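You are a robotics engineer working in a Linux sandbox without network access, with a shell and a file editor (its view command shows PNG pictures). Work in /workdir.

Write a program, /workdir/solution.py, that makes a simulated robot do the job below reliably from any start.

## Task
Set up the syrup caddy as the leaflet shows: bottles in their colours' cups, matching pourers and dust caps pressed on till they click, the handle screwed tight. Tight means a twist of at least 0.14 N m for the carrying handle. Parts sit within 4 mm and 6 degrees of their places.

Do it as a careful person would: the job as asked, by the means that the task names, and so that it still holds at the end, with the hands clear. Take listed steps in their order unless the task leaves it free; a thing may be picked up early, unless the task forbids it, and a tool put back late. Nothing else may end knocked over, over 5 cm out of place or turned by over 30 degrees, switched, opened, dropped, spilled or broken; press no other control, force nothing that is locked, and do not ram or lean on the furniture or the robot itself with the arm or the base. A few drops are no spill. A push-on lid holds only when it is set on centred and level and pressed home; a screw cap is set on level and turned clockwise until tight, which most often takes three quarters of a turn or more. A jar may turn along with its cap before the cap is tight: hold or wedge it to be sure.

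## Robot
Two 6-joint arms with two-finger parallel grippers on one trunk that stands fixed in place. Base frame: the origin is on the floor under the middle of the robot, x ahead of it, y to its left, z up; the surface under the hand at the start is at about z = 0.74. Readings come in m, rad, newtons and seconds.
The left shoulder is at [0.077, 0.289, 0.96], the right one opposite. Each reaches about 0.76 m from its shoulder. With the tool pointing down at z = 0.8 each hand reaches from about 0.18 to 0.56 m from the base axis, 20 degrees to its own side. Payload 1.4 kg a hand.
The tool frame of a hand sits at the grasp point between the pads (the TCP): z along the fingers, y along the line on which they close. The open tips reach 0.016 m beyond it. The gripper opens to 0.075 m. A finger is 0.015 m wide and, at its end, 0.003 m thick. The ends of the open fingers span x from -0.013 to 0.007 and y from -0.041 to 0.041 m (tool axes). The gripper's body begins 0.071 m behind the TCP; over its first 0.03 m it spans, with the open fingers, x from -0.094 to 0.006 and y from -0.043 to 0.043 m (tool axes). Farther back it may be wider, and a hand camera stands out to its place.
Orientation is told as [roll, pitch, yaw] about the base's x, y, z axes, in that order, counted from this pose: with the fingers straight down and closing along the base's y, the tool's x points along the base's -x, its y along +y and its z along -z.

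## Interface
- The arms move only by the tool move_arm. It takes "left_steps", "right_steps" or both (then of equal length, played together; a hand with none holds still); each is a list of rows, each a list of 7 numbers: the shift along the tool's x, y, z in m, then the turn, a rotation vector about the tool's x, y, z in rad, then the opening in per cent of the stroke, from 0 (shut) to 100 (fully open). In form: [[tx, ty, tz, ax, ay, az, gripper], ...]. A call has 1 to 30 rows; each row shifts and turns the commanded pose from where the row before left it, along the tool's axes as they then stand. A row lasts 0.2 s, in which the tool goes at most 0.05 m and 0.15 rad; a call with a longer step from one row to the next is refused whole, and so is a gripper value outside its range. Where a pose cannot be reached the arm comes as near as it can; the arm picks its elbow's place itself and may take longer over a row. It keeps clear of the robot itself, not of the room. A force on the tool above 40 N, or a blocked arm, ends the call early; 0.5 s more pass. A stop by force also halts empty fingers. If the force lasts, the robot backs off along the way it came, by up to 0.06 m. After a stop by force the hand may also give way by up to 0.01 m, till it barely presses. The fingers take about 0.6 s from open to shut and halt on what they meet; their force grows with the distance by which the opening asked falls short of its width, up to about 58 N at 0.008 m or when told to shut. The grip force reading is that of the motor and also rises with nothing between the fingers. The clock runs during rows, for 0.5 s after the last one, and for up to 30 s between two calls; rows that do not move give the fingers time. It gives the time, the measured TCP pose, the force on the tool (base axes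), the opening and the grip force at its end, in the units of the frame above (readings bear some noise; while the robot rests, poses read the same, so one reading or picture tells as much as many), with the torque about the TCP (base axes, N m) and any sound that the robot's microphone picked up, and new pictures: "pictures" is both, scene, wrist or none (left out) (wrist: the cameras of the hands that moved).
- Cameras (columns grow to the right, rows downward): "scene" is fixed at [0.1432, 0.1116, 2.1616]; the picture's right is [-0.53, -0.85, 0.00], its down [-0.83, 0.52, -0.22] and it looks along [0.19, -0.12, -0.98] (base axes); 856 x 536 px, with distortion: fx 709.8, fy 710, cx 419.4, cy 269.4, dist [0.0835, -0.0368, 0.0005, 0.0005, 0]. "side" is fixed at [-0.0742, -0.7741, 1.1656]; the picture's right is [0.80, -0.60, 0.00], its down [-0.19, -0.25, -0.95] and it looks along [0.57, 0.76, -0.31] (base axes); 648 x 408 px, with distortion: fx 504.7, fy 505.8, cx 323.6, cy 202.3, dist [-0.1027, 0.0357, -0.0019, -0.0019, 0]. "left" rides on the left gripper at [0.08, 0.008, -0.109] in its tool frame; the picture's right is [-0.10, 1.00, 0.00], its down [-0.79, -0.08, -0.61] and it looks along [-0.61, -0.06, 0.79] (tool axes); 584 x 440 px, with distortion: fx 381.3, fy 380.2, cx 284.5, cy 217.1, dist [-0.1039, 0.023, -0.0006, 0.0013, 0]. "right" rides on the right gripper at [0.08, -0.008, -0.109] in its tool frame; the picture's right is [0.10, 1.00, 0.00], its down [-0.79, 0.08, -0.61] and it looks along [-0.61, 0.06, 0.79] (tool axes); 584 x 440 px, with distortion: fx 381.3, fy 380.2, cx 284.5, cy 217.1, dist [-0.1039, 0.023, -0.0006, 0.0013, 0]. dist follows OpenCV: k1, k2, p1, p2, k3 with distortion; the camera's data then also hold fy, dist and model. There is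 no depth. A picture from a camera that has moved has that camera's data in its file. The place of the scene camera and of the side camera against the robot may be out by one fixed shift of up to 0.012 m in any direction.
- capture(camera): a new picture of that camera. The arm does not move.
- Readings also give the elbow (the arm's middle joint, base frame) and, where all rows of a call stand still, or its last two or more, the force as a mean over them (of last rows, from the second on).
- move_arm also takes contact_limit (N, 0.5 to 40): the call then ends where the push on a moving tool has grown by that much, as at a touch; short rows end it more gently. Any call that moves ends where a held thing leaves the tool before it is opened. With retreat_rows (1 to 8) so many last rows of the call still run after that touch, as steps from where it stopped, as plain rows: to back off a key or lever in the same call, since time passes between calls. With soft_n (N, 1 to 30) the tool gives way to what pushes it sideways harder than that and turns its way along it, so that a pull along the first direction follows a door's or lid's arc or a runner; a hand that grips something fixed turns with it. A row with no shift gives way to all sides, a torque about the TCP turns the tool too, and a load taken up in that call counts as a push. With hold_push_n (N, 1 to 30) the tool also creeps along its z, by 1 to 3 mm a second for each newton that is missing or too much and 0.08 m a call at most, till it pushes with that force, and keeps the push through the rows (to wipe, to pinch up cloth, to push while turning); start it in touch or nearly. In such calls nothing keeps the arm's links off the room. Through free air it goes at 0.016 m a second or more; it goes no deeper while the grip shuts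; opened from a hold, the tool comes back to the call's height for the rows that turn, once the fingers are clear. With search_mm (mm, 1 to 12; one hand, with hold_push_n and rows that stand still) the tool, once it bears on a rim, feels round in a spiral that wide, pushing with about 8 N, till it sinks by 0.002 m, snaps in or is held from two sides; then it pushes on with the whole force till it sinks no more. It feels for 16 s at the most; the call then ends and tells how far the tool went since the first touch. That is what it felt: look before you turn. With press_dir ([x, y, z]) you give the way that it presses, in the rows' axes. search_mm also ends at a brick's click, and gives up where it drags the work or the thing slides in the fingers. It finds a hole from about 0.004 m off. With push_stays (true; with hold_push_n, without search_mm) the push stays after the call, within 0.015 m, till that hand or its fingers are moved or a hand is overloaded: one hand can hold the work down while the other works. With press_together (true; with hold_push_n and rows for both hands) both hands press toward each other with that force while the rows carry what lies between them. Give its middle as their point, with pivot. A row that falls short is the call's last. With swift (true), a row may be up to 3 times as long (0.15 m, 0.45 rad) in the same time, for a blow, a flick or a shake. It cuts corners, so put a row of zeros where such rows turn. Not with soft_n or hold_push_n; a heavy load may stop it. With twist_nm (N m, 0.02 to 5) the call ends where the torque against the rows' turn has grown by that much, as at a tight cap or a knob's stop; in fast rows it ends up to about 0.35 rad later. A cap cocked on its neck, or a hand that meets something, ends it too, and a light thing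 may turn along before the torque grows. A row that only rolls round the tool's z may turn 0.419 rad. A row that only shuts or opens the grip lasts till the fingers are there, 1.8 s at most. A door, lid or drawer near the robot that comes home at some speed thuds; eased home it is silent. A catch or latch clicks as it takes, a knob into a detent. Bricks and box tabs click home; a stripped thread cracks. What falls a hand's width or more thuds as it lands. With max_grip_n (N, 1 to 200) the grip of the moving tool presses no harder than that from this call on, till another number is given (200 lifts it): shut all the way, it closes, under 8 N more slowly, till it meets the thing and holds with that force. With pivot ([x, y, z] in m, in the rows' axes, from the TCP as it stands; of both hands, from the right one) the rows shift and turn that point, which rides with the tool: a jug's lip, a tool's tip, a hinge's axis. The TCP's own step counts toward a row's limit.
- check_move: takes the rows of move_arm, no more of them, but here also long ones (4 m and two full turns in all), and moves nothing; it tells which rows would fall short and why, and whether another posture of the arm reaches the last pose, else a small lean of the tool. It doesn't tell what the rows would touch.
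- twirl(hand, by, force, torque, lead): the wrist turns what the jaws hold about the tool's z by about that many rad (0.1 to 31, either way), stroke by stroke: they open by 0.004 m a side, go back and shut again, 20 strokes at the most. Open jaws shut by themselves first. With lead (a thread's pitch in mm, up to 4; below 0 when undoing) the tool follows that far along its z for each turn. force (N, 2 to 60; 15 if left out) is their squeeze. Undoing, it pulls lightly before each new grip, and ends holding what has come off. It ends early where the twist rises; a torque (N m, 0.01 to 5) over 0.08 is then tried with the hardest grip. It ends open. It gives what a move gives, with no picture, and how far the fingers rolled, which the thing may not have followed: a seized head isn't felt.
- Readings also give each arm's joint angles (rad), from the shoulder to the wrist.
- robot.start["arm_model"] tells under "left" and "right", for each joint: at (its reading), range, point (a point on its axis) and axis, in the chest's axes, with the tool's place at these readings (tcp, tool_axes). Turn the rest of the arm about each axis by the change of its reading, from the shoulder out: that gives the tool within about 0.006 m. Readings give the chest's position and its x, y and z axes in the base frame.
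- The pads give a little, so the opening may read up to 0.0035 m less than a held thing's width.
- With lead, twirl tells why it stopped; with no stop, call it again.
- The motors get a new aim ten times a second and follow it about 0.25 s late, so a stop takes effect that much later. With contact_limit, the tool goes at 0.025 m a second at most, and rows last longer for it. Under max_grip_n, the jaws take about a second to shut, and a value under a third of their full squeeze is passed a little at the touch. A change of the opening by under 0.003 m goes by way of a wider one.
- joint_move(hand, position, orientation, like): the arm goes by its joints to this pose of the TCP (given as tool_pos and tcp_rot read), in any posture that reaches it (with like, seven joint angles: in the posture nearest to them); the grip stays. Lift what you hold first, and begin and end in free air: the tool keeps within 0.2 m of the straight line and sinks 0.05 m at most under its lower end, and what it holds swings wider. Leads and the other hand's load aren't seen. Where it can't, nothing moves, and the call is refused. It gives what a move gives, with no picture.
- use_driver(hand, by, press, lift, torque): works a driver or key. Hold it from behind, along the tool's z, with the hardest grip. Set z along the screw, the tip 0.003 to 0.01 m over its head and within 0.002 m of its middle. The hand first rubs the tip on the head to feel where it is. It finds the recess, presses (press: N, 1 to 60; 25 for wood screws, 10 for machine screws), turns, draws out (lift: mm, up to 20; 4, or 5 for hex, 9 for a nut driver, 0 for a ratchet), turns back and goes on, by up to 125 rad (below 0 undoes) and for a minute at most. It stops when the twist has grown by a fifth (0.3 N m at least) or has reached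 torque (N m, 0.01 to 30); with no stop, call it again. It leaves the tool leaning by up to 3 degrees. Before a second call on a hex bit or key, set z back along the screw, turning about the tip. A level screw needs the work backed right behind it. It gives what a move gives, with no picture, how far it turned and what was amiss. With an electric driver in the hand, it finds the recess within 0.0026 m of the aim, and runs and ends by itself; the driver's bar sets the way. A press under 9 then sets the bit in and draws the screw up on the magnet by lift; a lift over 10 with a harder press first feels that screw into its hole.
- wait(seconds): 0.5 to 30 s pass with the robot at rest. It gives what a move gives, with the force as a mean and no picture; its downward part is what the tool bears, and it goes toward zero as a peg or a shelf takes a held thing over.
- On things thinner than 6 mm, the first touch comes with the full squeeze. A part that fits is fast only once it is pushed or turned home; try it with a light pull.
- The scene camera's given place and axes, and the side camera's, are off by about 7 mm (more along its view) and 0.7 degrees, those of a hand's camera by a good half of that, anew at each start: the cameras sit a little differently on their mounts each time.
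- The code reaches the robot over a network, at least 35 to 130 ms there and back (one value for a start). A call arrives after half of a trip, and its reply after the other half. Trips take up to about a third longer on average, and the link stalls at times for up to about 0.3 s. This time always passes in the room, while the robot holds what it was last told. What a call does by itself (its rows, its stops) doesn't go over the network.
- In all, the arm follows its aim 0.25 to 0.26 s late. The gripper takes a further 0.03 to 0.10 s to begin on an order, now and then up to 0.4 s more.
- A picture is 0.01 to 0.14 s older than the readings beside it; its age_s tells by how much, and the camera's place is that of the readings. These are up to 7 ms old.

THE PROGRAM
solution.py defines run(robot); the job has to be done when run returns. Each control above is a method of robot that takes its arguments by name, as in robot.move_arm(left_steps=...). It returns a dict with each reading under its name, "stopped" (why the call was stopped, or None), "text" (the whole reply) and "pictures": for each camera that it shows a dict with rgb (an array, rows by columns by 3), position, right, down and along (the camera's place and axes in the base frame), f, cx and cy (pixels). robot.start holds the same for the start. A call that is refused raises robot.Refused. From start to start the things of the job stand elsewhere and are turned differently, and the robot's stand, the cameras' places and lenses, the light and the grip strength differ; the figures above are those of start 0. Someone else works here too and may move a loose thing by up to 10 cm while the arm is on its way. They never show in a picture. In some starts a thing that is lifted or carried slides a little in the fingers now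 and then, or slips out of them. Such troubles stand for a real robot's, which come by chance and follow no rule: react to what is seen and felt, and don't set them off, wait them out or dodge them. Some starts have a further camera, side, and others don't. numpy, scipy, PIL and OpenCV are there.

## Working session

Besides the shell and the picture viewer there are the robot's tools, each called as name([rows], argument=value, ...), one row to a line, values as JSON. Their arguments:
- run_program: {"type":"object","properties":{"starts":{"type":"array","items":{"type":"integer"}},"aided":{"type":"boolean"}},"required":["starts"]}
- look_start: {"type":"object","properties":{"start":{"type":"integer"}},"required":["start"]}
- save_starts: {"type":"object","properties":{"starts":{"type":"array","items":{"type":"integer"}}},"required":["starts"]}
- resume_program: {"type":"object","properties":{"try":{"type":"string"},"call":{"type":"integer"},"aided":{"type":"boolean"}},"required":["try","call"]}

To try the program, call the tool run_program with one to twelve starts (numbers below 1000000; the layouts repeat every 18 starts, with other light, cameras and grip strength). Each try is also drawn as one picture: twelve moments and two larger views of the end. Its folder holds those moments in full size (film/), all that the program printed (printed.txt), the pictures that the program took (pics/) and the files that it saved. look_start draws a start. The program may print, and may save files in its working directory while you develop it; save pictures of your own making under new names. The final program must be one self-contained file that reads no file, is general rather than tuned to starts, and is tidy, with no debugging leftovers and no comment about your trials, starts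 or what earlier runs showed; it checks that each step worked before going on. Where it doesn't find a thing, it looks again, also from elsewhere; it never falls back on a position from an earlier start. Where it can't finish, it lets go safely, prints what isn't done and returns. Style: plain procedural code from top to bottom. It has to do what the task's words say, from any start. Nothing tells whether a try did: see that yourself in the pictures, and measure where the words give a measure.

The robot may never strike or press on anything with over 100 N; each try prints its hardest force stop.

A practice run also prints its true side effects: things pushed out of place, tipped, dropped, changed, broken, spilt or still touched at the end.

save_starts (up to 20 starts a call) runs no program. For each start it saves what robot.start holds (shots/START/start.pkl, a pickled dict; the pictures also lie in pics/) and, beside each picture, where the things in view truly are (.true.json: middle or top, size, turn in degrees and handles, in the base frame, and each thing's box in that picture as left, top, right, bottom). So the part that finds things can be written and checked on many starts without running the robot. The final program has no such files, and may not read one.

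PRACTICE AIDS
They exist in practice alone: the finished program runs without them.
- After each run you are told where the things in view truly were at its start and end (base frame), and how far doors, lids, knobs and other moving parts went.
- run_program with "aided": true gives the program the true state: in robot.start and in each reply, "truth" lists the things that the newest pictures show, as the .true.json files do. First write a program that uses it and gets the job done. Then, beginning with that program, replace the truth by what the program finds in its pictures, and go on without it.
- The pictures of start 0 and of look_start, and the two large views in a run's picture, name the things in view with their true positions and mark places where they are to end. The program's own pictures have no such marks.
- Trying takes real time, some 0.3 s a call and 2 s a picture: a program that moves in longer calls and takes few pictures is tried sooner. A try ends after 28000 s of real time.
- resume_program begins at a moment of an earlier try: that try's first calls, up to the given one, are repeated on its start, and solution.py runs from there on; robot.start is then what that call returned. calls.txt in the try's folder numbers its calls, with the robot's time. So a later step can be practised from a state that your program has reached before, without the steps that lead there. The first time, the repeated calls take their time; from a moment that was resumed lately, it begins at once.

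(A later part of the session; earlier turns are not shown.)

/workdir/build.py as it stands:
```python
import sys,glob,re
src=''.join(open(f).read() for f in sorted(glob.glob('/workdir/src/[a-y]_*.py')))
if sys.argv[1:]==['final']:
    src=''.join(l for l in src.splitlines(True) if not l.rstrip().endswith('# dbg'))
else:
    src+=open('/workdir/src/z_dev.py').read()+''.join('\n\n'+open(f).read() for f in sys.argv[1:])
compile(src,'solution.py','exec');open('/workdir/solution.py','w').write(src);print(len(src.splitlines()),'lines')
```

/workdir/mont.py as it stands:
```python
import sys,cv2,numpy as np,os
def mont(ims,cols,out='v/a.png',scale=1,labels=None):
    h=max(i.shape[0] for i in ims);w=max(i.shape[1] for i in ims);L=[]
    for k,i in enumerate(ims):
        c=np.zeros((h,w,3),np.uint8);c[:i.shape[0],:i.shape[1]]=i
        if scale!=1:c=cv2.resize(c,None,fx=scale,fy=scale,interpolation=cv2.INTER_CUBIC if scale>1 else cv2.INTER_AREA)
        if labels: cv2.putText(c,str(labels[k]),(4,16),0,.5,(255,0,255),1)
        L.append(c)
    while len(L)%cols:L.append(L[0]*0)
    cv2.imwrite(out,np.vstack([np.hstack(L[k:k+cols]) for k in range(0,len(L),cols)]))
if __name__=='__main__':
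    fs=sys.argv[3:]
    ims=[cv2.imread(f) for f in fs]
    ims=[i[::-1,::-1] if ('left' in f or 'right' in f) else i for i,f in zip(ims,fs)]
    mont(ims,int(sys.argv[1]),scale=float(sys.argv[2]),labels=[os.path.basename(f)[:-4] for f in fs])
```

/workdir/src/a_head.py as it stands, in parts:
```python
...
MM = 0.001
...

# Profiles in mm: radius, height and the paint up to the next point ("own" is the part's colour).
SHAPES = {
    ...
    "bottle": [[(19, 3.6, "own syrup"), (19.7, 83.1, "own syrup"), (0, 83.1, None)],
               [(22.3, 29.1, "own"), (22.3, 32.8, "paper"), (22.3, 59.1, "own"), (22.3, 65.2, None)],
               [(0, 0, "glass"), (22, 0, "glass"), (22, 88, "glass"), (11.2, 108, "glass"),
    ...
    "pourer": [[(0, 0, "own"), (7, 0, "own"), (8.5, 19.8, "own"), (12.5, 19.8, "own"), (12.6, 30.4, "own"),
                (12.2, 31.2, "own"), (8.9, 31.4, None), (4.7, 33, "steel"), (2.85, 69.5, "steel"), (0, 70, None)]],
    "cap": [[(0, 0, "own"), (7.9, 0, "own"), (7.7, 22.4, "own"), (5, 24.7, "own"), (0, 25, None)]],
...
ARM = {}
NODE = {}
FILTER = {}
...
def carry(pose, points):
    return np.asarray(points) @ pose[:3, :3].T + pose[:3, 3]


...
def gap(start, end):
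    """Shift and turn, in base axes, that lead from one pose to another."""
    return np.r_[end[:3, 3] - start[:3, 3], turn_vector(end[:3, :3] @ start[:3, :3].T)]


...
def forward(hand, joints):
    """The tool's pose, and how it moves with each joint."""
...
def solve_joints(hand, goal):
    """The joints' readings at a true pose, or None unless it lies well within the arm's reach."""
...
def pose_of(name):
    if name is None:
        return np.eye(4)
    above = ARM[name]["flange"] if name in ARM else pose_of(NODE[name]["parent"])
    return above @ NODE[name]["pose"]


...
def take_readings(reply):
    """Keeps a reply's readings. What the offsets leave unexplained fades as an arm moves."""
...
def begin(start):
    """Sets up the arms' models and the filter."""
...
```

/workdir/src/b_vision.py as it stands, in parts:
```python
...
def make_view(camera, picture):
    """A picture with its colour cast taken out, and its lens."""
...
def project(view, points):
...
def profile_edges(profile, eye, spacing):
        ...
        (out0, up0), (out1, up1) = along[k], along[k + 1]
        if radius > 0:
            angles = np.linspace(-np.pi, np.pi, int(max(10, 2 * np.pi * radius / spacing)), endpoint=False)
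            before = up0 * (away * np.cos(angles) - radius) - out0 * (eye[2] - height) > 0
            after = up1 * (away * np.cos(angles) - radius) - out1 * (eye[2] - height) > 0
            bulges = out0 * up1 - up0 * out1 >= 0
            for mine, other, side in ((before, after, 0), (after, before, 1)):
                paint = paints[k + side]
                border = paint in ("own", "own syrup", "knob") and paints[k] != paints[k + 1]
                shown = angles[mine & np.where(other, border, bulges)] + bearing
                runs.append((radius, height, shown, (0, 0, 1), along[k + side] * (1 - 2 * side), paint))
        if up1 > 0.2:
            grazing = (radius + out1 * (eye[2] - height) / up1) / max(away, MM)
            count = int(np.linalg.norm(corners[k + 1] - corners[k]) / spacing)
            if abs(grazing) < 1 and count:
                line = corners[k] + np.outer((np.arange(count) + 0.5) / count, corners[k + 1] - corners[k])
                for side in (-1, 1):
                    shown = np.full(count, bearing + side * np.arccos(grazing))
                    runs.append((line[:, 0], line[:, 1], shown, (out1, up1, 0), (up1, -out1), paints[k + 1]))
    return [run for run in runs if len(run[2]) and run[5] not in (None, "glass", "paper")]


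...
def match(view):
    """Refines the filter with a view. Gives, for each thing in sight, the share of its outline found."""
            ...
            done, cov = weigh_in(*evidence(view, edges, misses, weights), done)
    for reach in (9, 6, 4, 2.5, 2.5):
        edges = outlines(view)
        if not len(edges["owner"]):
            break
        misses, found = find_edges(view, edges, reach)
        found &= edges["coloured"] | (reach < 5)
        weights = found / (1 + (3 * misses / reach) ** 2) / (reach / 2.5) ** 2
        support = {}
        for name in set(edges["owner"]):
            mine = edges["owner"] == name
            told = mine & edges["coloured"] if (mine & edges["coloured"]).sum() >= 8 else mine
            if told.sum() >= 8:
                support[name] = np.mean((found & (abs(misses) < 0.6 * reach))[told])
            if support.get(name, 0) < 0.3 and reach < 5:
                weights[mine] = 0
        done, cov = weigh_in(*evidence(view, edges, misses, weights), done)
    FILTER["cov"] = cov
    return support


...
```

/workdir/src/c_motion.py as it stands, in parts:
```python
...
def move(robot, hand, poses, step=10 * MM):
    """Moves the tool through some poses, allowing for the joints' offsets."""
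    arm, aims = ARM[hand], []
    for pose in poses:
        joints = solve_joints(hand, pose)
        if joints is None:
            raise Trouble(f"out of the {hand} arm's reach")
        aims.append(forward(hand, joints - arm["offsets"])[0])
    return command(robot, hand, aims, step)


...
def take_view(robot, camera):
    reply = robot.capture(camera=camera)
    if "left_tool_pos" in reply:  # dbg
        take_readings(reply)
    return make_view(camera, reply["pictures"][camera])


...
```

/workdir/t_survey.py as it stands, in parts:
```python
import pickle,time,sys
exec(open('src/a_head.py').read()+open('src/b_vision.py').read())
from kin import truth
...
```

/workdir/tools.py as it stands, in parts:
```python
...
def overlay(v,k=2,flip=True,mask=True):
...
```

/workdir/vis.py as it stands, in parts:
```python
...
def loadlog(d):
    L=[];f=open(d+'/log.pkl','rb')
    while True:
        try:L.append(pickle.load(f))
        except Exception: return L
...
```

run_program(starts=[0], aided=true)

```text
start 0: the program ran to its end; ended at 64 s after 39 calls; force stops 0; side effects: syrup yellow is still touched; picture: runs/005_start0/film.png
truly, at the start (base frame, m): syrup caddy base middle [0.588, 0.07, 0.762], turned -91.0 degrees; red syrup bottle middle [0.475, 0.231, 0.801], turned -84.0 degrees; green syrup bottle middle [0.622, 0.26, 0.801], turned -94.0 degrees; yellow syrup bottle middle [0.468, 0.339, 0.801], turned -102.0 degrees; blue syrup bottle middle [0.552, 0.223, 0.801], turned -91.0 degrees; purple syrup bottle middle [0.664, 0.351, 0.801], turned -118.0 degrees; red pourer middle [0.538, -0.252, 0.785], turned -78.0 degrees; red dust cap middle [0.511, -0.364, 0.782], turned -78.0 degrees; green pourer middle [0.56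, -0.354, 0.785], turned -78.0 degrees; green dust cap middle [0.479, -0.211, 0.782], turned -78.0 degrees; yellow pourer middle [0.517, -0.15, 0.785], turned -78.0 degrees; yellow dust cap middle [0.5, -0.313, 0.782], turned -78.0 degrees; blue pourer middle [0.527, -0.201, 0.785], turned -78.0 degrees; blue dust cap middle [0.468, -0.16, 0.782], turned -78.0 degrees; purple pourer middle [0.549, -0.303, 0.785], turned -78.0 degrees; purple dust cap middle [0.489, -0.262, 0.782], turned -78.0 degrees
truly, at the end (base frame, m): syrup caddy base middle [0.405, 0.001, 0.762], turned -87.0 degrees; red syrup bottle middle [0.475, 0.231, 0.801], turned -84.0 degrees; green syrup bottle middle [0.622, 0.26, 0.801], turned -94.0 degrees; yellow syrup bottle middle [0.454, -0.026, 0.845], turned -147.0 degrees; blue syrup bottle middle [0.552, 0.223, 0.801], turned -91.0 degrees; purple syrup bottle middle [0.664, 0.351, 0.801], turned -118.0 degrees; red pourer middle [0.538, -0.252, 0.785], turned -78.0 degrees; red dust cap middle [0.511, -0.364, 0.782], turned -78.0 degrees; green pourer middle [0.56, -0.354, 0.785], turned -78.0 degrees; green dust cap middle [0.479, -0.211, 0.782], turned -78.0 degrees; yellow pourer middle [0.517, -0.15, 0.785], turned -78.0 degrees; yellow dust cap middle [0.5, -0.313, 0.782], turned -78.0 degrees; blue pourer middle [0.527, -0.201, 0.785], turned -78.0 degrees; blue dust cap middle [0.468, -0.16, 0.782], turned -78.0 degrees; purple pourer middle [0.549, -0.303, 0.785], turned -78.0 degrees; purple dust cap middle [0.489, -0.262, 0.782], turned -78.0 degrees
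in run
    globals().get("experiment", _run)(robot)
    ~~~~~~~~~~~~~~~~~~~~~~~~~~~~~~~~~^^^^^^^
  File "solution.py", line 1160, in experiment
    fit(robot, "left", c + " bottle", c + " cup", 4)
    ~~~^^^^^^^^^^^^^^^^^^^^^^^^^^^^^^^^^^^^^^^^^^^^^
  File "solution.py", line 1015, in fit
    settle(robot, hand, holding_pose(hand, name, raised(seat(), depth + 3 * MM), yaws[1]), NODE[name]["pose"][:3, 3], 0.7 * MM)
    ~~~~~~^^^^^^^^^^^^^^^^^^^^^^^^^^^^^^^^^^^^^^^^^^^^^^^^^^^^^^^^^^^^^^^^^^^^^^^^^^^^^^^^^^^^^^^^^^^^^^^^^^^^^^^^^^^^^^^^^^^^^
  File "solution.py", line 855, in settle
    raise Trouble(f"something holds the {hand} hand off")
<run_path>.Trouble: something holds the left hand off
```

```bash
cd /workdir && grep -v '^ \|^$' runs/005_start0/notes.txt | cut -c1-260
```

```text
0 True
0 way left 192.9 [array([0.25, 0.42, 1.03])]
1 True
1 way right 251.9 [array([ 0.25, -0.42,  1.03])]
3    look scene 0.4s bBot4 gBot4 pBot2 rBot5 yBot4 bCap9 gCap8 pCap9 rCap9 yCap9 bCup8 gCup7 pCup7 rCup8 yCup7 Han9 bPou4 gPou6 pPou4 rPou6 yPou5 Sle8
3    TRUTH caddy true [588  70 762] tilt 0 est-true [-0.2  4.4 -0. ] est tilt 0.0
3 way left 62.1 [array([0.459, 0.093, 0.91 ])]
5    look left  0.4s bBot6 gBot6 pBot3 rBot5 Cad6 bCup8 gCup9 pCup8 rCup9 yCup7 yPou9
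5    TRUTH caddy true [588  70 762] tilt 0 est-true [ 5.1  4.3 -0. ] est tilt 0.0
5 way left 24.2 [array([0.5  , 0.156, 0.89 ])]
7    look left  0.3s bBot5 gBot7 Cad8 bCap9 gCap6 pCap5 bCup8 gCup8 pCup8 rCup9 yCup6 bPou6 yPou8
7    TRUTH caddy true [588  70 762] tilt 0 est-true [ 6.9  4.3 -0. ] est tilt 0.0
7 way left 7.6 [array([0.25, 0.42, 1.03])]
8 way right 105.7 [array([0.457, 0.017, 0.91 ])]
10    look right 0.4s bBot7 rBot7 yBot5 Cad8 bCup8 gCup9 pCup8 rCup9 yCup7
10    TRUTH caddy true [588  70 762] tilt 0 est-true [ 4.1 -0.  -0. ] est tilt 0.0
10 way right 74.1 [array([ 0.526, -0.024,  0.89 ])]
12    look right 0.3s bBot6 gBot7 rBot7 yBot4 Cad9 bCup7 gCup9 pCup8 rCup9 yCup8
12    TRUTH caddy true [588  70 762] tilt 0 est-true [ 6.   0.6 -0. ] est tilt 0.0
12 lean red cup (35, array([3.]), np.float64(12.1))
12 way right 39.3 [array([0.494, 0.071, 0.855])]
14    look right 0.3s bBot7 gBot7 pBot5 rBot7 Cad7 bCup7 gCup8 pCup7 rCup9 yCup6
14    TRUTH 
16    look right 0.3s bBot6 gBot7 Cad9 bCup6 gCup5 pCup6 rCup5 yCup6
16    TRUTH 
19 settled 3 [-0.6 -0.7 -0.7 -0.7  3.8 -0.4]
20 gripped red cup 0.054 [ 1.4  1.9  0.2  4.2 -3.8 -1.5]
25    look right 0.3s bBot6 pBot2 rBot7 Cad7 bCap9 gCap9 bCup6 gCup8 pCup8 rCup9 yCup6 bPou8 rPou7 yPou7
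25    TRUTH caddy true [405   1 762] tilt 0 est-true [ 4.7 -1.1 -0. ] est tilt 0.0
25 way right 49.7 [array([ 0.25, -0.42,  1.03])]
26 CHECKPOINT yellow bottle
26 lean yellow bottle (25, array([  6., -40.]), np.float64(18.0))
26 way left 14.0 [array([0.453, 0.338, 0.891])]
28    look left  0.3s bBot8 gBot6 pBot7 rBot6 yBot4
28    TRUTH yellow bottle true [468 339 801] tilt 0 est-true [ 7.7 -0.7 -0. ] est tilt 0.0
30    look left  0.2s bBot8 gBot4 rBot6 yBot5
30    TRUTH yellow bottle true [468 339 801] tilt 0 est-true [ 7.6 -1.  -0. ] est tilt 0.0
32 settled 2 [ 0.2 -0.5  1.4 -0.5  0.   2.4]
33 gripped yellow bottle 0.0421 [-0.7  0.5 -1.3  1.8  5.1  1.4]
35    look left  0.3s bBot8 gBot7 rBot6 yBot5
35    TRUTH yellow bottle true [460 341 824] tilt 2 est-true [ 7.3 -0.8 -0.8] est tilt 3.4
35 way left 1.0 [array([0.465, 0.34 , 0.956]), array([ 0.464, -0.036,  0.956]), array([ 0.464, -0.036,  0.876])]
37    look left  0.3s yBot5 Cad9 bCap9 gCap9 pCap9 yCap9 bCup9 gCup9 yCup9
37    TRUTH yellow bottle true [453 -25 856] tilt 2 est-true [ 5.4 -2.8 -1.2] est tilt 2.8
39    look left  0.3s yBot5 Cad9 bCap9 gCap9 pCap9 yCap8 bCup9 gCup8 yCup9
39    TRUTH yellow bottle true [454 -26 845] tilt 1 est-true [ 5.3 -2.7 -0.4] est tilt 2.5
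39 Traceback (most recent call last):
<run_path>.Trouble: something holds the left hand off
39 END real 52 s cpu 7 s
```

```bash
cd /workdir && cat >> tools.py <<'E'
import zlib
def load(d):
    L=loadlog(d if '/' in d else 'runs/'+d)
    return {e['n']:e for e in L}
def set_state(b):
    for t,s in zip((ARM,NODE,FILTER),pickle.loads(zlib.decompress(b))): t.clear();t.update(s)
def view_at(e,state=True):
    if state: set_state(e['state'])
    if 'left_tool_pos' in e['out']: take_readings(e['out'])
    c,p=next(iter(e['out']['pictures'].items()));return make_view(c,{**p,'rgb':cv2.imdecode(p['rgb'],1)})
def note(*a): print(*a)
def vs_truth(*a): pass
def checkpoint(*a): pass
def sups(sup): return " ".join(f"{n[0] if ' ' in n else ''}{n.split()[-1][:3].capitalize()}{min(9, int(x * 10))}" for n, x in sorted(sup.items(), key=lambda p: p[0].split()[::-1]))
E
cat > ov.py <<'E'
# ov.py run cols scale n[:raw|:pre][@name] ...
exec(open('/workdir/tools.py').read())
L=load(sys.argv[1]);ims=[];k=float(sys.argv[3])
for a in sys.argv[4:]:
    a,_,name=a.partition('@');n,_,mode=a.partition(':');v=view_at(L[int(n)])
    if mode!='pre': print(n,sups(match(v)))
    im=cv2.resize(np.clip(v['rgb'][...,::-1],0,255).astype(np.uint8),None,fx=k,fy=k,interpolation=cv2.INTER_CUBIC) if mode=='raw' else overlay(v,k,False)
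    if name:
        name,_,h=name.replace('_',' ').partition('+');u=project(v,carry(pose_of(name),[0,0,float(h or 0)*MM]))*k
        im=cv2.getRectSubPix(im,(440,520),tuple(map(float,u.round())))
    ims.append(im[::-1,::-1] if 'scene' not in v['camera'] else im)
mont(ims,int(sys.argv[2]),labels=sys.argv[4:])
E
python3 ov.py 005_start0 2 1.4 28:raw 28 39:raw 39; python3 - <<'E'
exec(open('/workdir/tools.py').read())
L=load('005_start0')
print(L[28]['out'].keys(),L[28]['out']['text'])
for n in (31,32,33,34,36,38): print(n,L[n]['out']['left_ft_force'],L[n]['out'].get('left_mean force'),L[n]['out']['left_torque'])
print(L[38]['out']['text'])
E
```

```text
28 bBot8 gBot6 pBot7 rBot6 yBot4
28 bBot8 gBot6 pBot7 rBot6 yBot4
39 yBot5 Cad9 bCap9 gCap9 pCap9 yCap8 bCup9 gCup8 yCup9
39 yBot5 Cad9 bCap9 gCap9 pCap9 yCap8 bCup9 gCup8 yCup9
dict_keys(['stopped', 'text', 'taken', 'truth', 'pictures']) taken
31 [-0.4, -0.3, 0.2] None [-0.04, 0.0, 0.02]
32 [1.0, -0.1, 0.1] None [-0.05, 0.01, 0.04]
33 [0.7, -0.8, 1.0] [0.15, 0.06, 0.8] [0.03, 0.0, -0.05]
34 [0.6, -1.1, -2.7] None [0.0, -0.01, 0.04]
36 [-0.1, -0.7, -1.7] None [0.0, 0.01, 0.03]
38 [-0.7, 0.5, -1.9] None [0.01, 0.01, 0.0]
time_s: 64.3
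left_tool_pos: [0.4554, -0.0217, 0.8582]
left_tcp_rot: [-0.016, -0.385, -0.695]
left_ft_force: [-0.7, 0.5, -1.9]
left_torque: [0.01, 0.01, 0.0]
left_opening: 0.0421
left_gripper_force: 57.9
left_joint angles: [0.677, 0.813, 0.0, 1.171, 0.771, 1.548, -0.016]
left_elbow: [0.2238, 0.1657, 1.1422]
right_tool_pos: [0.247, -0.4065, 1.0266]
right_tcp_rot: [0.084, -0.358, -0.061]
right_ft_force: [0.3, -0.1, 0.1]
right_torque: [0.0, -0.03, -0.01]
right_opening: 0.0745
right_gripper_force: 0.2
right_joint angles: [-0.614, -0.3, 0.0, 1.885, 1.292, 1.312, -0.534]
right_elbow: [0.0104, -0.266, 1.2102]
left joints allow a turn about the tool's z of: [2.094, -2.094]
chest position: [-0.0001, 0.0001, 0.96]
chest axes: [[1.0, 0.0, 0.0], [0.0, 1.0, 0.0], [0.0, 0.0, 1.0]]
```

View /workdir/v/a.png

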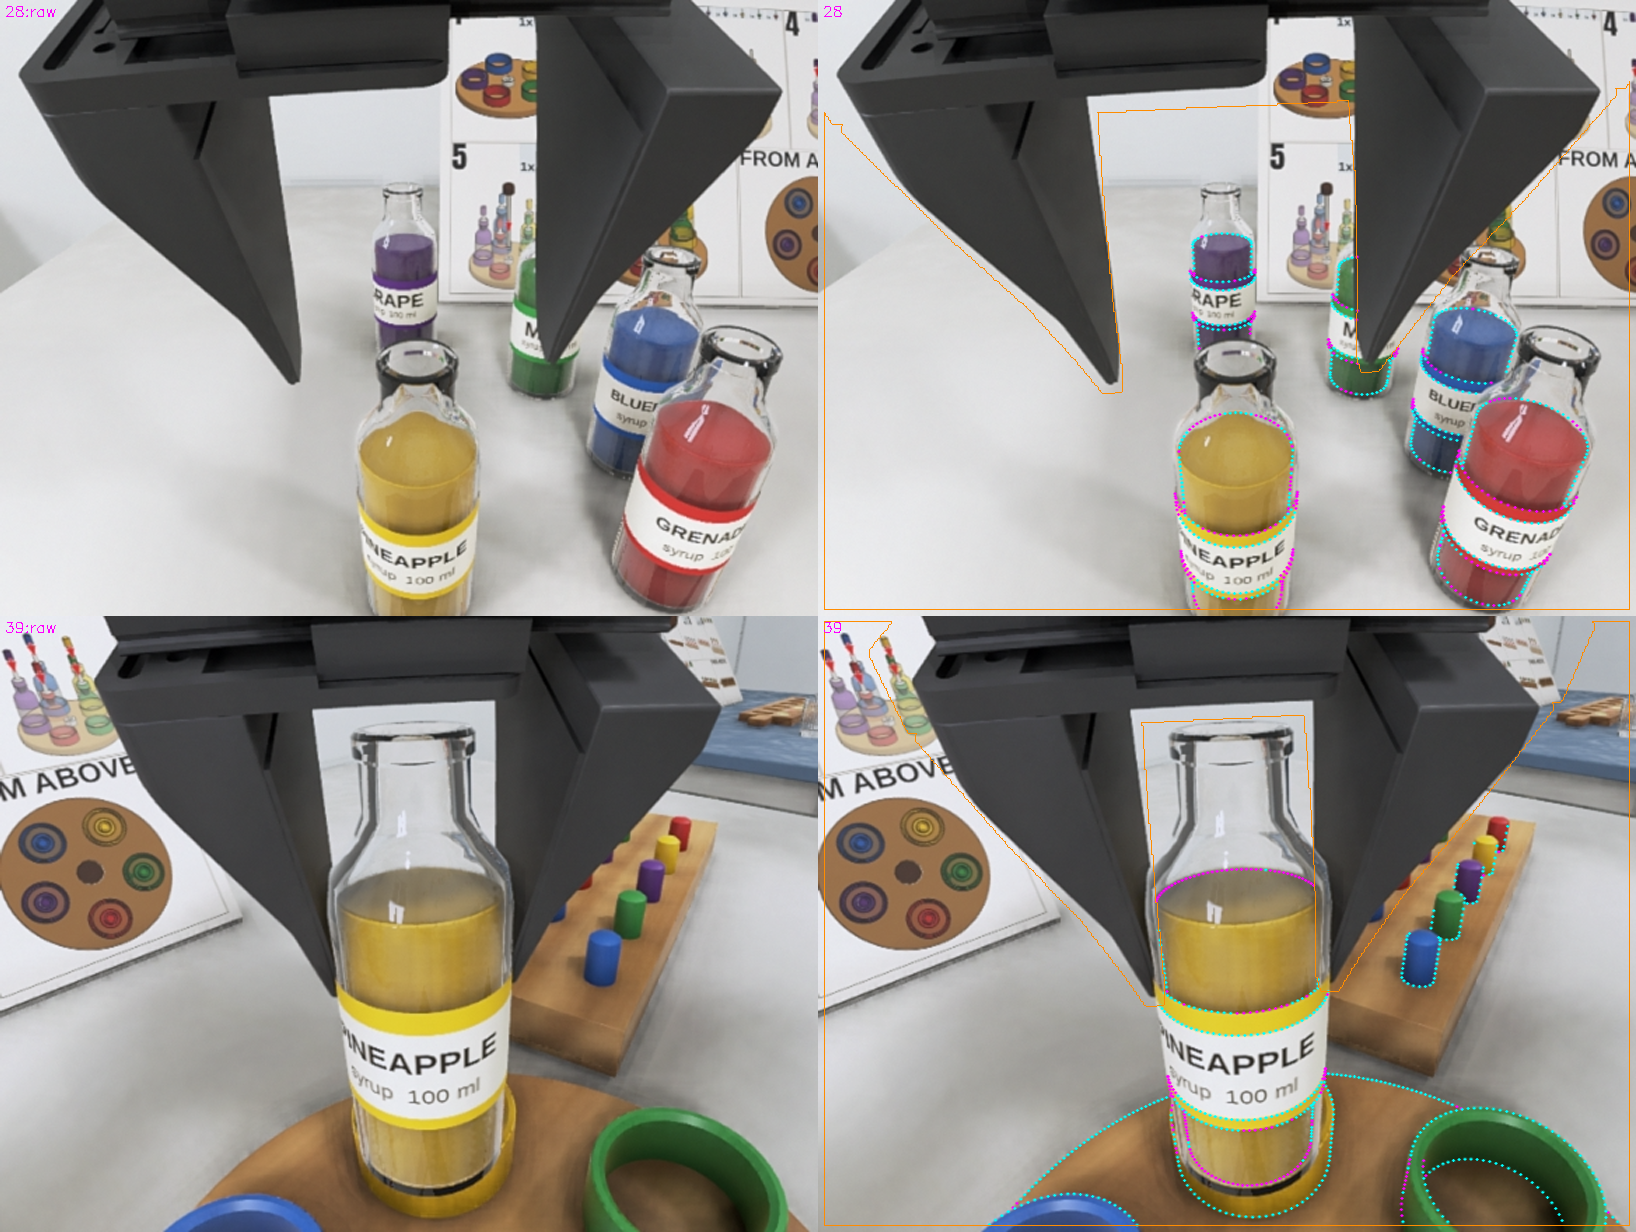

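```bash
cd /workdir && cat > lag.py <<'E'
exec(open('/workdir/tools.py').read())
L=load(sys.argv[1]);begin(L[0]['out']) if 'arm_model' in L[0]['out'] else set_state(next(e['state'] for e in L.values() if e.get('state')))
for h in ARM: ARM[h]['offsets']*=0;ARM[h]['limits']=(-4,4)
a,b=map(int,sys.argv[2:4])
for n,e in L.items():
    if e['name']!='move_arm' or not a<=n<=b: continue
    h='left' if 'left_steps' in e['kw'] else 'right';take_readings(e['out']);A=ARM[h]
    qa,qr=solve_joints(h,e['aim'][h]),solve_joints(h,A['read'])
    tau=forward(h,qr)[1].T@np.r_[A['force'],A['torque']]
    print(n,h[0],len(e['kw'][h+'_steps']),qr.round(2),'lag',((qa-qr)*1e3).round(0),(gap(A['read'],e['aim'][h])[:3]*1e3).round(1),'tau',tau.round(2))
E
python3 lag.py 005_start0 0 40
```

```text
1 l 10 [-0.59 -0.3   1.87  1.28  1.38 -0.56] lag [ -9.  17.  -6.  -1.  -9. -12.] [ 1.9  2.4 -1.6] tau [ 0.05  0.02  0.14  0.11 -0.05  0.02]
2 r 4 [-0.6  -0.28  1.85  1.28  1.38 -0.58] lag [ 2. -7.  7. -7.  1.  7.] [ 0.2  0.7 -0.4] tau [-0.1  -0.17 -0.56 -0.33  0.08 -0.02]
4 l 12 [0.49 0.64 1.25 1.01 1.66 0.33] lag [ -7.  13. -19.  11.  -2.  -1.] [ 2.7  1.7 -0.4] tau [-0.12 -0.14  0.    0.1   0.06 -0.02]
6 l 6 [ 0.29  0.59  1.43  0.77  1.36 -0.4 ] lag [-2. -0.  2.  0. -6. -7.] [-0.3  0.2 -0.3] tau [-0.32 -0.43 -0.71 -0.41  0.12 -0.01]
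8 l 11 [-0.6  -0.27  1.83  1.34  1.35 -0.56] lag [  4.  -2.  14. -10.  -6.  -1.] [ 0.8 -1.6 -3.2] tau [-0.2   0.04  0.05  0.    0.13  0.01]
9 r 14 [0.68 1.   0.62 1.28 1.65 0.31] lag [ -3.  11. -27.  14.   1.   1.] [ 2.  -0.6  1.4] tau [ 0.29 -0.69 -0.96 -0.86 -0.11  0.08]
11 r 6 [ 0.47  0.91  0.87  1.    1.31 -0.41] lag [ -0.  12. -25.  18.  -9.  -7.] [0.1 1.5 0.8] tau [ 0.06  0.09  0.55  0.62 -0.    0.09]
13 r 9 [0.75 0.96 0.96 0.78 1.88 0.64] lag [  0.  10. -18.  19.   8.   8.] [ 0.1 -1.1 -0.7] tau [-0.28  0.34  0.61  0.5   0.11 -0.1 ]
15 r 10 [0.72 1.14 0.88 0.66 1.88 0.63] lag [  1.  11. -11.   2.  -2.  -1.] [-0.1  1.3 -2.7] tau [-0.46 -0.17 -0.03  0.05  0.15 -0.02]
17 r 3 [0.73 1.15 0.88 0.63 1.89 0.62] lag [  3.  13. -25.  14.   8.  -1.] [ 1.   1.4 -0.2] tau [-0.5  -0.07 -0.18 -0.16  0.13 -0.  ]
18 r 2 [0.73 1.16 0.87 0.63 1.91 0.62] lag [  1.  13. -30.  21.   4.   0.] [1.1 1.  1.2] tau [-0.04  0.31  0.54  0.45  0.01 -0.05]
19 r 2 [0.73 1.16 0.86 0.64 1.91 0.62] lag [  1.  12. -27.  21.   2.   1.] [0.4 0.4 0.2] tau [-0.02  0.31  0.66  0.6   0.01 -0.05]
20 r 2 [0.73 1.17 0.85 0.64 1.91 0.62] lag [  0.   4. -13.  16.   3.  -2.] [-0.5 -0.9  0.6] tau [-0.25 -0.16 -0.04  0.04  0.17  0.11]
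21 r 27 [0.91 0.53 2.05 0.16 1.98 0.79] lag [  6.  -1.  -2.  28. -10.  41.] [-6.4  0.3 -1.3] tau [-0.1  -0.73 -2.16 -1.18  0.25 -0.28]
22 r 3 [0.91 0.53 2.05 0.15 1.98 0.78] lag [-0.  1. -5.  7. -5.  4.] [-0.2  1.   0.4] tau [ 0.67 -0.5  -0.93 -0.37 -0.07  0.1 ]
23 r 2 [0.91 0.53 2.05 0.15 1.98 0.79] lag [ 1.  3. -9.  8. -2.  3.] [0.4 1.7 0.7] tau [ 0.15  0.   -0.42 -0.28 -0.06  0.03]
24 r 10 [0.94 0.29 2.   0.48 1.96 0.83] lag [  0.   1. -10.   6.   3.   9.] [1.4 1.5 2. ] tau [ 0.02  0.29  0.24  0.06 -0.01  0.  ]
26 r 12 [-0.61 -0.3   1.89  1.29  1.31 -0.53] lag [-11.   4. -19.  24.  -6. -11.] [-2.2 -0.4  4. ] tau [ 0.08 -0.09  0.07  0.16 -0.08  0.07]
27 l 8 [-0.11  0.31  1.85  0.61  1.53 -0.01] lag [-2.  5. -4. -2.  5. -0.] [ 1.1  1.8 -0.8] tau [-0.03  0.22  0.65  0.43  0.    0.  ]
29 l 10 [-0.11  0.5   1.89  0.37  1.54 -0.01] lag [-1.  7.  2. -7.  3. -0.] [-0.   0.9 -2.7] tau [ 0.04 -0.33 -0.42 -0.2  -0.01 -0.01]
31 l 3 [-0.1   0.5   1.91  0.34  1.56 -0.01] lag [ 2.  2. -3. -3.  4.  3.] [ 1.5 -0.1 -0.1] tau [ 0.09 -0.01  0.12  0.1  -0.07  0.05]
32 l 2 [-0.1   0.5   1.91  0.33  1.56 -0.01] lag [ 2.  0. -5.  3.  4.  6.] [ 1.1 -0.5  1. ] tau [ 0.04 -0.17 -0.39 -0.23 -0.06  0.06]
33 l 2 [-0.1   0.5   1.9   0.34  1.57 -0.  ] lag [ 2. -1. -1. -4.  1.  3.] [ 1.6 -0.5  0.9] tau [ 0.03 -0.34 -0.27 -0.08  0.02 -0.06]
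34 l 5 [-0.11  0.46  1.86  0.46  1.55 -0.01] lag [ 2. -6. -5.  4. -3. -1.] [ 1.7 -1.   3.4] tau [ 0.42  0.96  0.54 -0.   -0.17  0.09]
36 l 25 [ 0.68  0.81  1.14  0.81  1.55 -0.02] lag [ -1.  15. -27.  -0.   0.  -2.] [ 5.  -3.4  0.6] tau [ 0.28  0.81  0.42  0.   -0.09  0.06]
38 l 3 [ 0.68  0.81  1.17  0.77  1.55 -0.02] lag [ -0.   8. -13. -11.  -3.   0.] [ 4.2 -3.6  0.6] tau [ 0.03  1.03  0.82  0.31 -0.    0.  ]
```

```bash
cd /workdir && cat > t5.py <<'E'
exec(open('/workdir/tools.py').read())
L=load('005_start0')
for n in (33,34,36,38): print(n,L[n]['out']['left_tool_pos'],L[n]['out']['left_tcp_rot'],L[n]['aim']['left'][:3,3].round(4))
for n in (5,7,10,12,14,16,25,28,30,35,37,39):
    v=view_at(L[n]);h=v['camera'].split()[0];p=pose_of(h);match(v)
    print(n,h[0],'corr',(gap(p,pose_of(h))*1e3).round(1),'err',(gap(ARM[h]['read'],pose_of(h))*1e3).round(0),'res',(gap(np.eye(4),NODE[h]['pose'])*1e3).round(1),'off',(ARM[h]['offsets']*1e3).round())
E
python3 t5.py
```

```text
33 [0.4668, 0.3396, 0.8109] [-0.002, -0.398, 0.094] [0.4684 0.3391 0.8118]
34 [0.4598, 0.3417, 0.8348] [-0.018, -0.365, 0.099] [0.4615 0.3407 0.8382]
36 [0.4544, -0.0216, 0.8684] [-0.016, -0.381, -0.696] [ 0.4594 -0.025   0.869 ]
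38 [0.4554, -0.0217, 0.8582] [-0.016, -0.385, -0.695] [ 0.4596 -0.0253  0.8588]
5 l corr [  4.2   2.1   2.2   3.1 -30.4  -3. ] err [  4.   2.   2.   3. -30.  -3.] res [ 0.1  0.1  0.1  0.2 -1.1  0.1] off [ -2. -14.  17. -27.  15.  -9.]
7 l corr [ 2.1  0.7  0.2 -0.5 -0.4  4.5] err [  6.   3.   3.   8. -32.   3.] res [ 0.2  0.3 -0.3 -0.1 -0.1 -1.1] off [ -4.  -8.   7. -26.  15.  -8.]
10 r corr [  3.1   5.7  -1.8 -20.9 -37.9   4.2] err [  3.   6.  -2. -21. -38.   4.] res [-0.3  0.1  0.1  1.   0.7 -0.2] off [ 18.  10. -10. -17.  42.   3.]
12 r corr [ 2.4 -1.5  1.8  3.3 -9.   6.6] err [  6.   4.  -0. -23. -41.   6.] res [-0.1  0.2 -0.8  2.6  1.   0.5] off [ 13.  10. -12. -21.  36.  -9.]
14 r corr [ 0.3 -1.5 -0.7 -9.7  5.8  8.1] err [  4.   4.   1. -23. -34.  12.] res [ 0.1  0.1 -0.2  2.8  1.4 -3.6] off [ 10.  13. -19. -13.  33. -18.]
16 r corr [-0.6  0.2  0.3 -1.1 -1.6  0.7] err [  3.   4.   1. -24. -35.  12.] res [ 0.2  0.4 -0.4  2.7 -0.2 -4.4] off [ 11.  11. -15. -15.  34. -17.]
25 r corr [-1.2 -1.9 -0.9 -0.2 -0.8 -0.9] err [  4.   2.   1. -14. -38.  12.] res [-0.1 -0.3  0.2  1.1 -0.7 -2.3] off [ 11.   5.  -3. -20.  34. -14.]
28 l corr [  1.3  -0.5   0.7 -10.1  -5.6   0.6] err [  5.  -1.   3.   7. -33.   4.] res [-0.2  0.2 -0.4  7.1 -3.  -2.2] off [  9.  -8.   8. -30.  15.   8.]
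30 l corr [ 0.7 -0.3 -0.3 -0.4 -0.6  1.1] err [  6.  -1.   3.   7. -33.   5.] res [-0.4 -0.1  0.2  5.9 -3.8 -2.2] off [  9.  -7.   5. -28.  15.  10.]
35 l corr [-1.2 -0.4 -0.9 -0.4  1.8 -1.2] err [  5.  -2.   2.   8. -30.   4.] res [ 0.3 -0.6  0.7  5.5 -1.3 -0.8] off [  9. -10.  10. -30.  15.   9.]
37 l corr [-0.4  0.9 -3.2 11.9  0.8  1.6] err [  2.  -5.  -0.  -1. -28.   6.] res [ 1.7  0.3  1.7 -5.7  3.2  0.7] off [  9.  -4.   5. -26.  16.   9.]
39 l corr [-0.2 -0.6  0.   0.8 -1.  -0.3] err [  2.  -5.   0.  -1. -29.   6.] res [ 1.5 -0.1  1.6 -6.2  3.1  1.2] off [ 10.  -4.   4. -26.  16.   9.]
```

```bash
cd /workdir && python3 - <<'E'
s=open('src/c_motion.py').read()
s=s.replace('forward(hand, joints - arm["offsets"])[0]','forward(hand, joints)[0]').replace('    arm, aims = ARM[hand], []\n','    aims = []\n')
s=s.replace('''    reply = robot.capture(camera=camera)
    if "left_tool_pos" in reply:  # dbg
        take_readings(reply)
    return make_view(camera, reply["pictures"][camera])''','''    return make_view(camera, robot.capture(camera=camera)["pictures"][camera])''')
open('src/c_motion.py','w').write(s)
s=open('src/a_head.py').read()
s=s.replace('"steel"','"plain"').replace('(22.3, 32.8, "paper")','(22.3, 32.8, "plain")').replace('(8.9, 31.4, None)','(8.9, 31.4, "plain")')
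s=s.replace('''# Profiles in mm: radius, height and the paint up to the next point ("own" is the part's colour).''','''# Profiles in mm: radius, height and the paint up to the next point. "own" is the part's colour,
# "plain" shows by its contrast alone, and "glass" only hides what is behind it.''')
open('src/a_head.py','w').write(s)
s=open('src/b_vision.py').read()
s=s.replace('''border = paint in ("own", "own syrup", "knob") and paints[k] != paints[k + 1]''','''border = paint != "plain" and paints[k + 1 - side] == "plain"''')
s=s.replace('not in (None, "glass", "paper")]','not in (None, "glass")]')
s=s.replace('''        support = {}
        for name in set(edges["owner"]):
            mine = edges["owner"] == name
            told = mine & edges["coloured"] if (mine & edges["coloured"]).sum() >= 8 else mine
''','''        refracted = np.char.endswith(edges["paint"], "syrup")
        weights[refracted] *= 0.03
        support = {}
        for name in set(edges["owner"]):
            mine = edges["owner"] == name
            told = mine & edges["coloured"] & ~refracted
            told = told if told.sum() >= 8 else mine
''')
open('src/b_vision.py','w').write(s)
E
python3 ov.py 005_start0 2 1.4 28 30 35 39;python3 build.py exp3.py
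```

```text
28 bBot7 gBot4 pBot7 rBot5 yBot4
30 bBot8 gBot3 pBot3 rBot5 yBot7
35 bBot7 gBot6 rBot6 yBot7
39 yBot7 Cad9 bCap9 gCap9 pCap9 yCap8 bCup9 gCup8 yCup9
1169 lines
```

run_program(starts=[0], aided=true)

```text
start 0: the program ran to its end; ended at 314 s after 248 calls; force stops 1, the hardest at 42 N; side effects: pourer purple is still touched; picture: runs/006_start0/film.png
truly, at the start (base frame, m): syrup caddy base middle [0.588, 0.07, 0.762], turned -91.0 degrees; red syrup bottle middle [0.475, 0.231, 0.801], turned -84.0 degrees; green syrup bottle middle [0.622, 0.26, 0.801], turned -94.0 degrees; yellow syrup bottle middle [0.468, 0.339, 0.801], turned -102.0 degrees; blue syrup bottle middle [0.552, 0.223, 0.801], turned -91.0 degrees; purple syrup bottle middle [0.664, 0.351, 0.801], turned -118.0 degrees; red pourer middle [0.538, -0.252, 0.785], turned -78.0 degrees; red dust cap middle [0.511, -0.364, 0.782], turned -78.0 degrees; green pourer middle [0.56, -0.354, 0.785], turned -78.0 degrees; green dust cap middle [0.479, -0.211, 0.782], turned -78.0 degrees; yellow pourer middle [0.517, -0.15, 0.785], turned -78.0 degrees; yellow dust cap middle [0.5, -0.313, 0.782], turned -78.0 degrees; blue pourer middle [0.527, -0.201, 0.785], turned -78.0 degrees; blue dust cap middle [0.468, -0.16, 0.782], turned -78.0 degrees; purple pourer middle [0.549, -0.303, 0.785], turned -78.0 degrees; purple dust cap middle [0.489, -0.262, 0.782], turned -78.0 degrees
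truly, at the end (base frame, m): syrup caddy base middle [0.41, 0.009, 0.762], turned -86.0 degrees; red syrup bottle middle [0.341, 0.006, 0.823], turned -121.0 degrees; green syrup bottle middle [0.394, -0.056, 0.823], turned -107.0 degrees; yellow syrup bottle middle [0.467, -0.026, 0.823], turned -146.0 degrees; blue syrup bottle middle [0.462, 0.053, 0.823], turned -110.0 degrees; purple syrup bottle middle [0.386, 0.074, 0.823], turned -175.0 degrees; red pourer middle [0.538, -0.252, 0.785], turned -78.0 degrees; red dust cap middle [0.511, -0.364, 0.782], turned -78.0 degrees; green pourer middle [0.56, -0.354, 0.785], turned -78.0 degrees; green dust cap middle [0.479, -0.211, 0.782], turned -78.0 degrees; yellow pourer middle [0.517, -0.15, 0.785], turned -78.0 degrees; yellow dust cap middle [0.5, -0.313, 0.782], turned -78.0 degrees; blue pourer middle [0.462, 0.053, 0.899], turned -46.0 degrees; blue dust cap middle [0.468, -0.16, 0.782], turned -78.0 degrees; purple pourer middle [0.387, 0.075, 0.899], turned -33.0 degrees; purple dust cap middle [0.489, -0.262, 0.782], turned -78.0 degrees
^^^^^^^^^^^^^^^^^^^^^^^^^^^^^^^^^^^^^^^^^
  File "solution.py", line 983, in lower
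    text += shift(robot, hand, 0.3 * miss + give(hand, place_of(name), -3 * axis))
            ~~~~~^^^^^^^^^^^^^^^^^^^^^^^^^^^^^^^^^^^^^^^^^^^^^^^^^^^^^^^^^^^^^^^^^
  File "solution.py", line 849, in shift
    return command(robot, hand, [nudged(pivot, way) @ inverse(pivot) @ ARM[hand]["aim"]], 5 * MM)
  File "solution.py", line 827, in command
    raise Trouble(f"the {hand} arm stopped: {reply['stopped']}")
<run_path>.Trouble: the right arm stopped: stopped in row 4 (right hand): the force on the tool passed its limit at 42 N (the readings are from after the stop); the commanded pose is now the measured one
```

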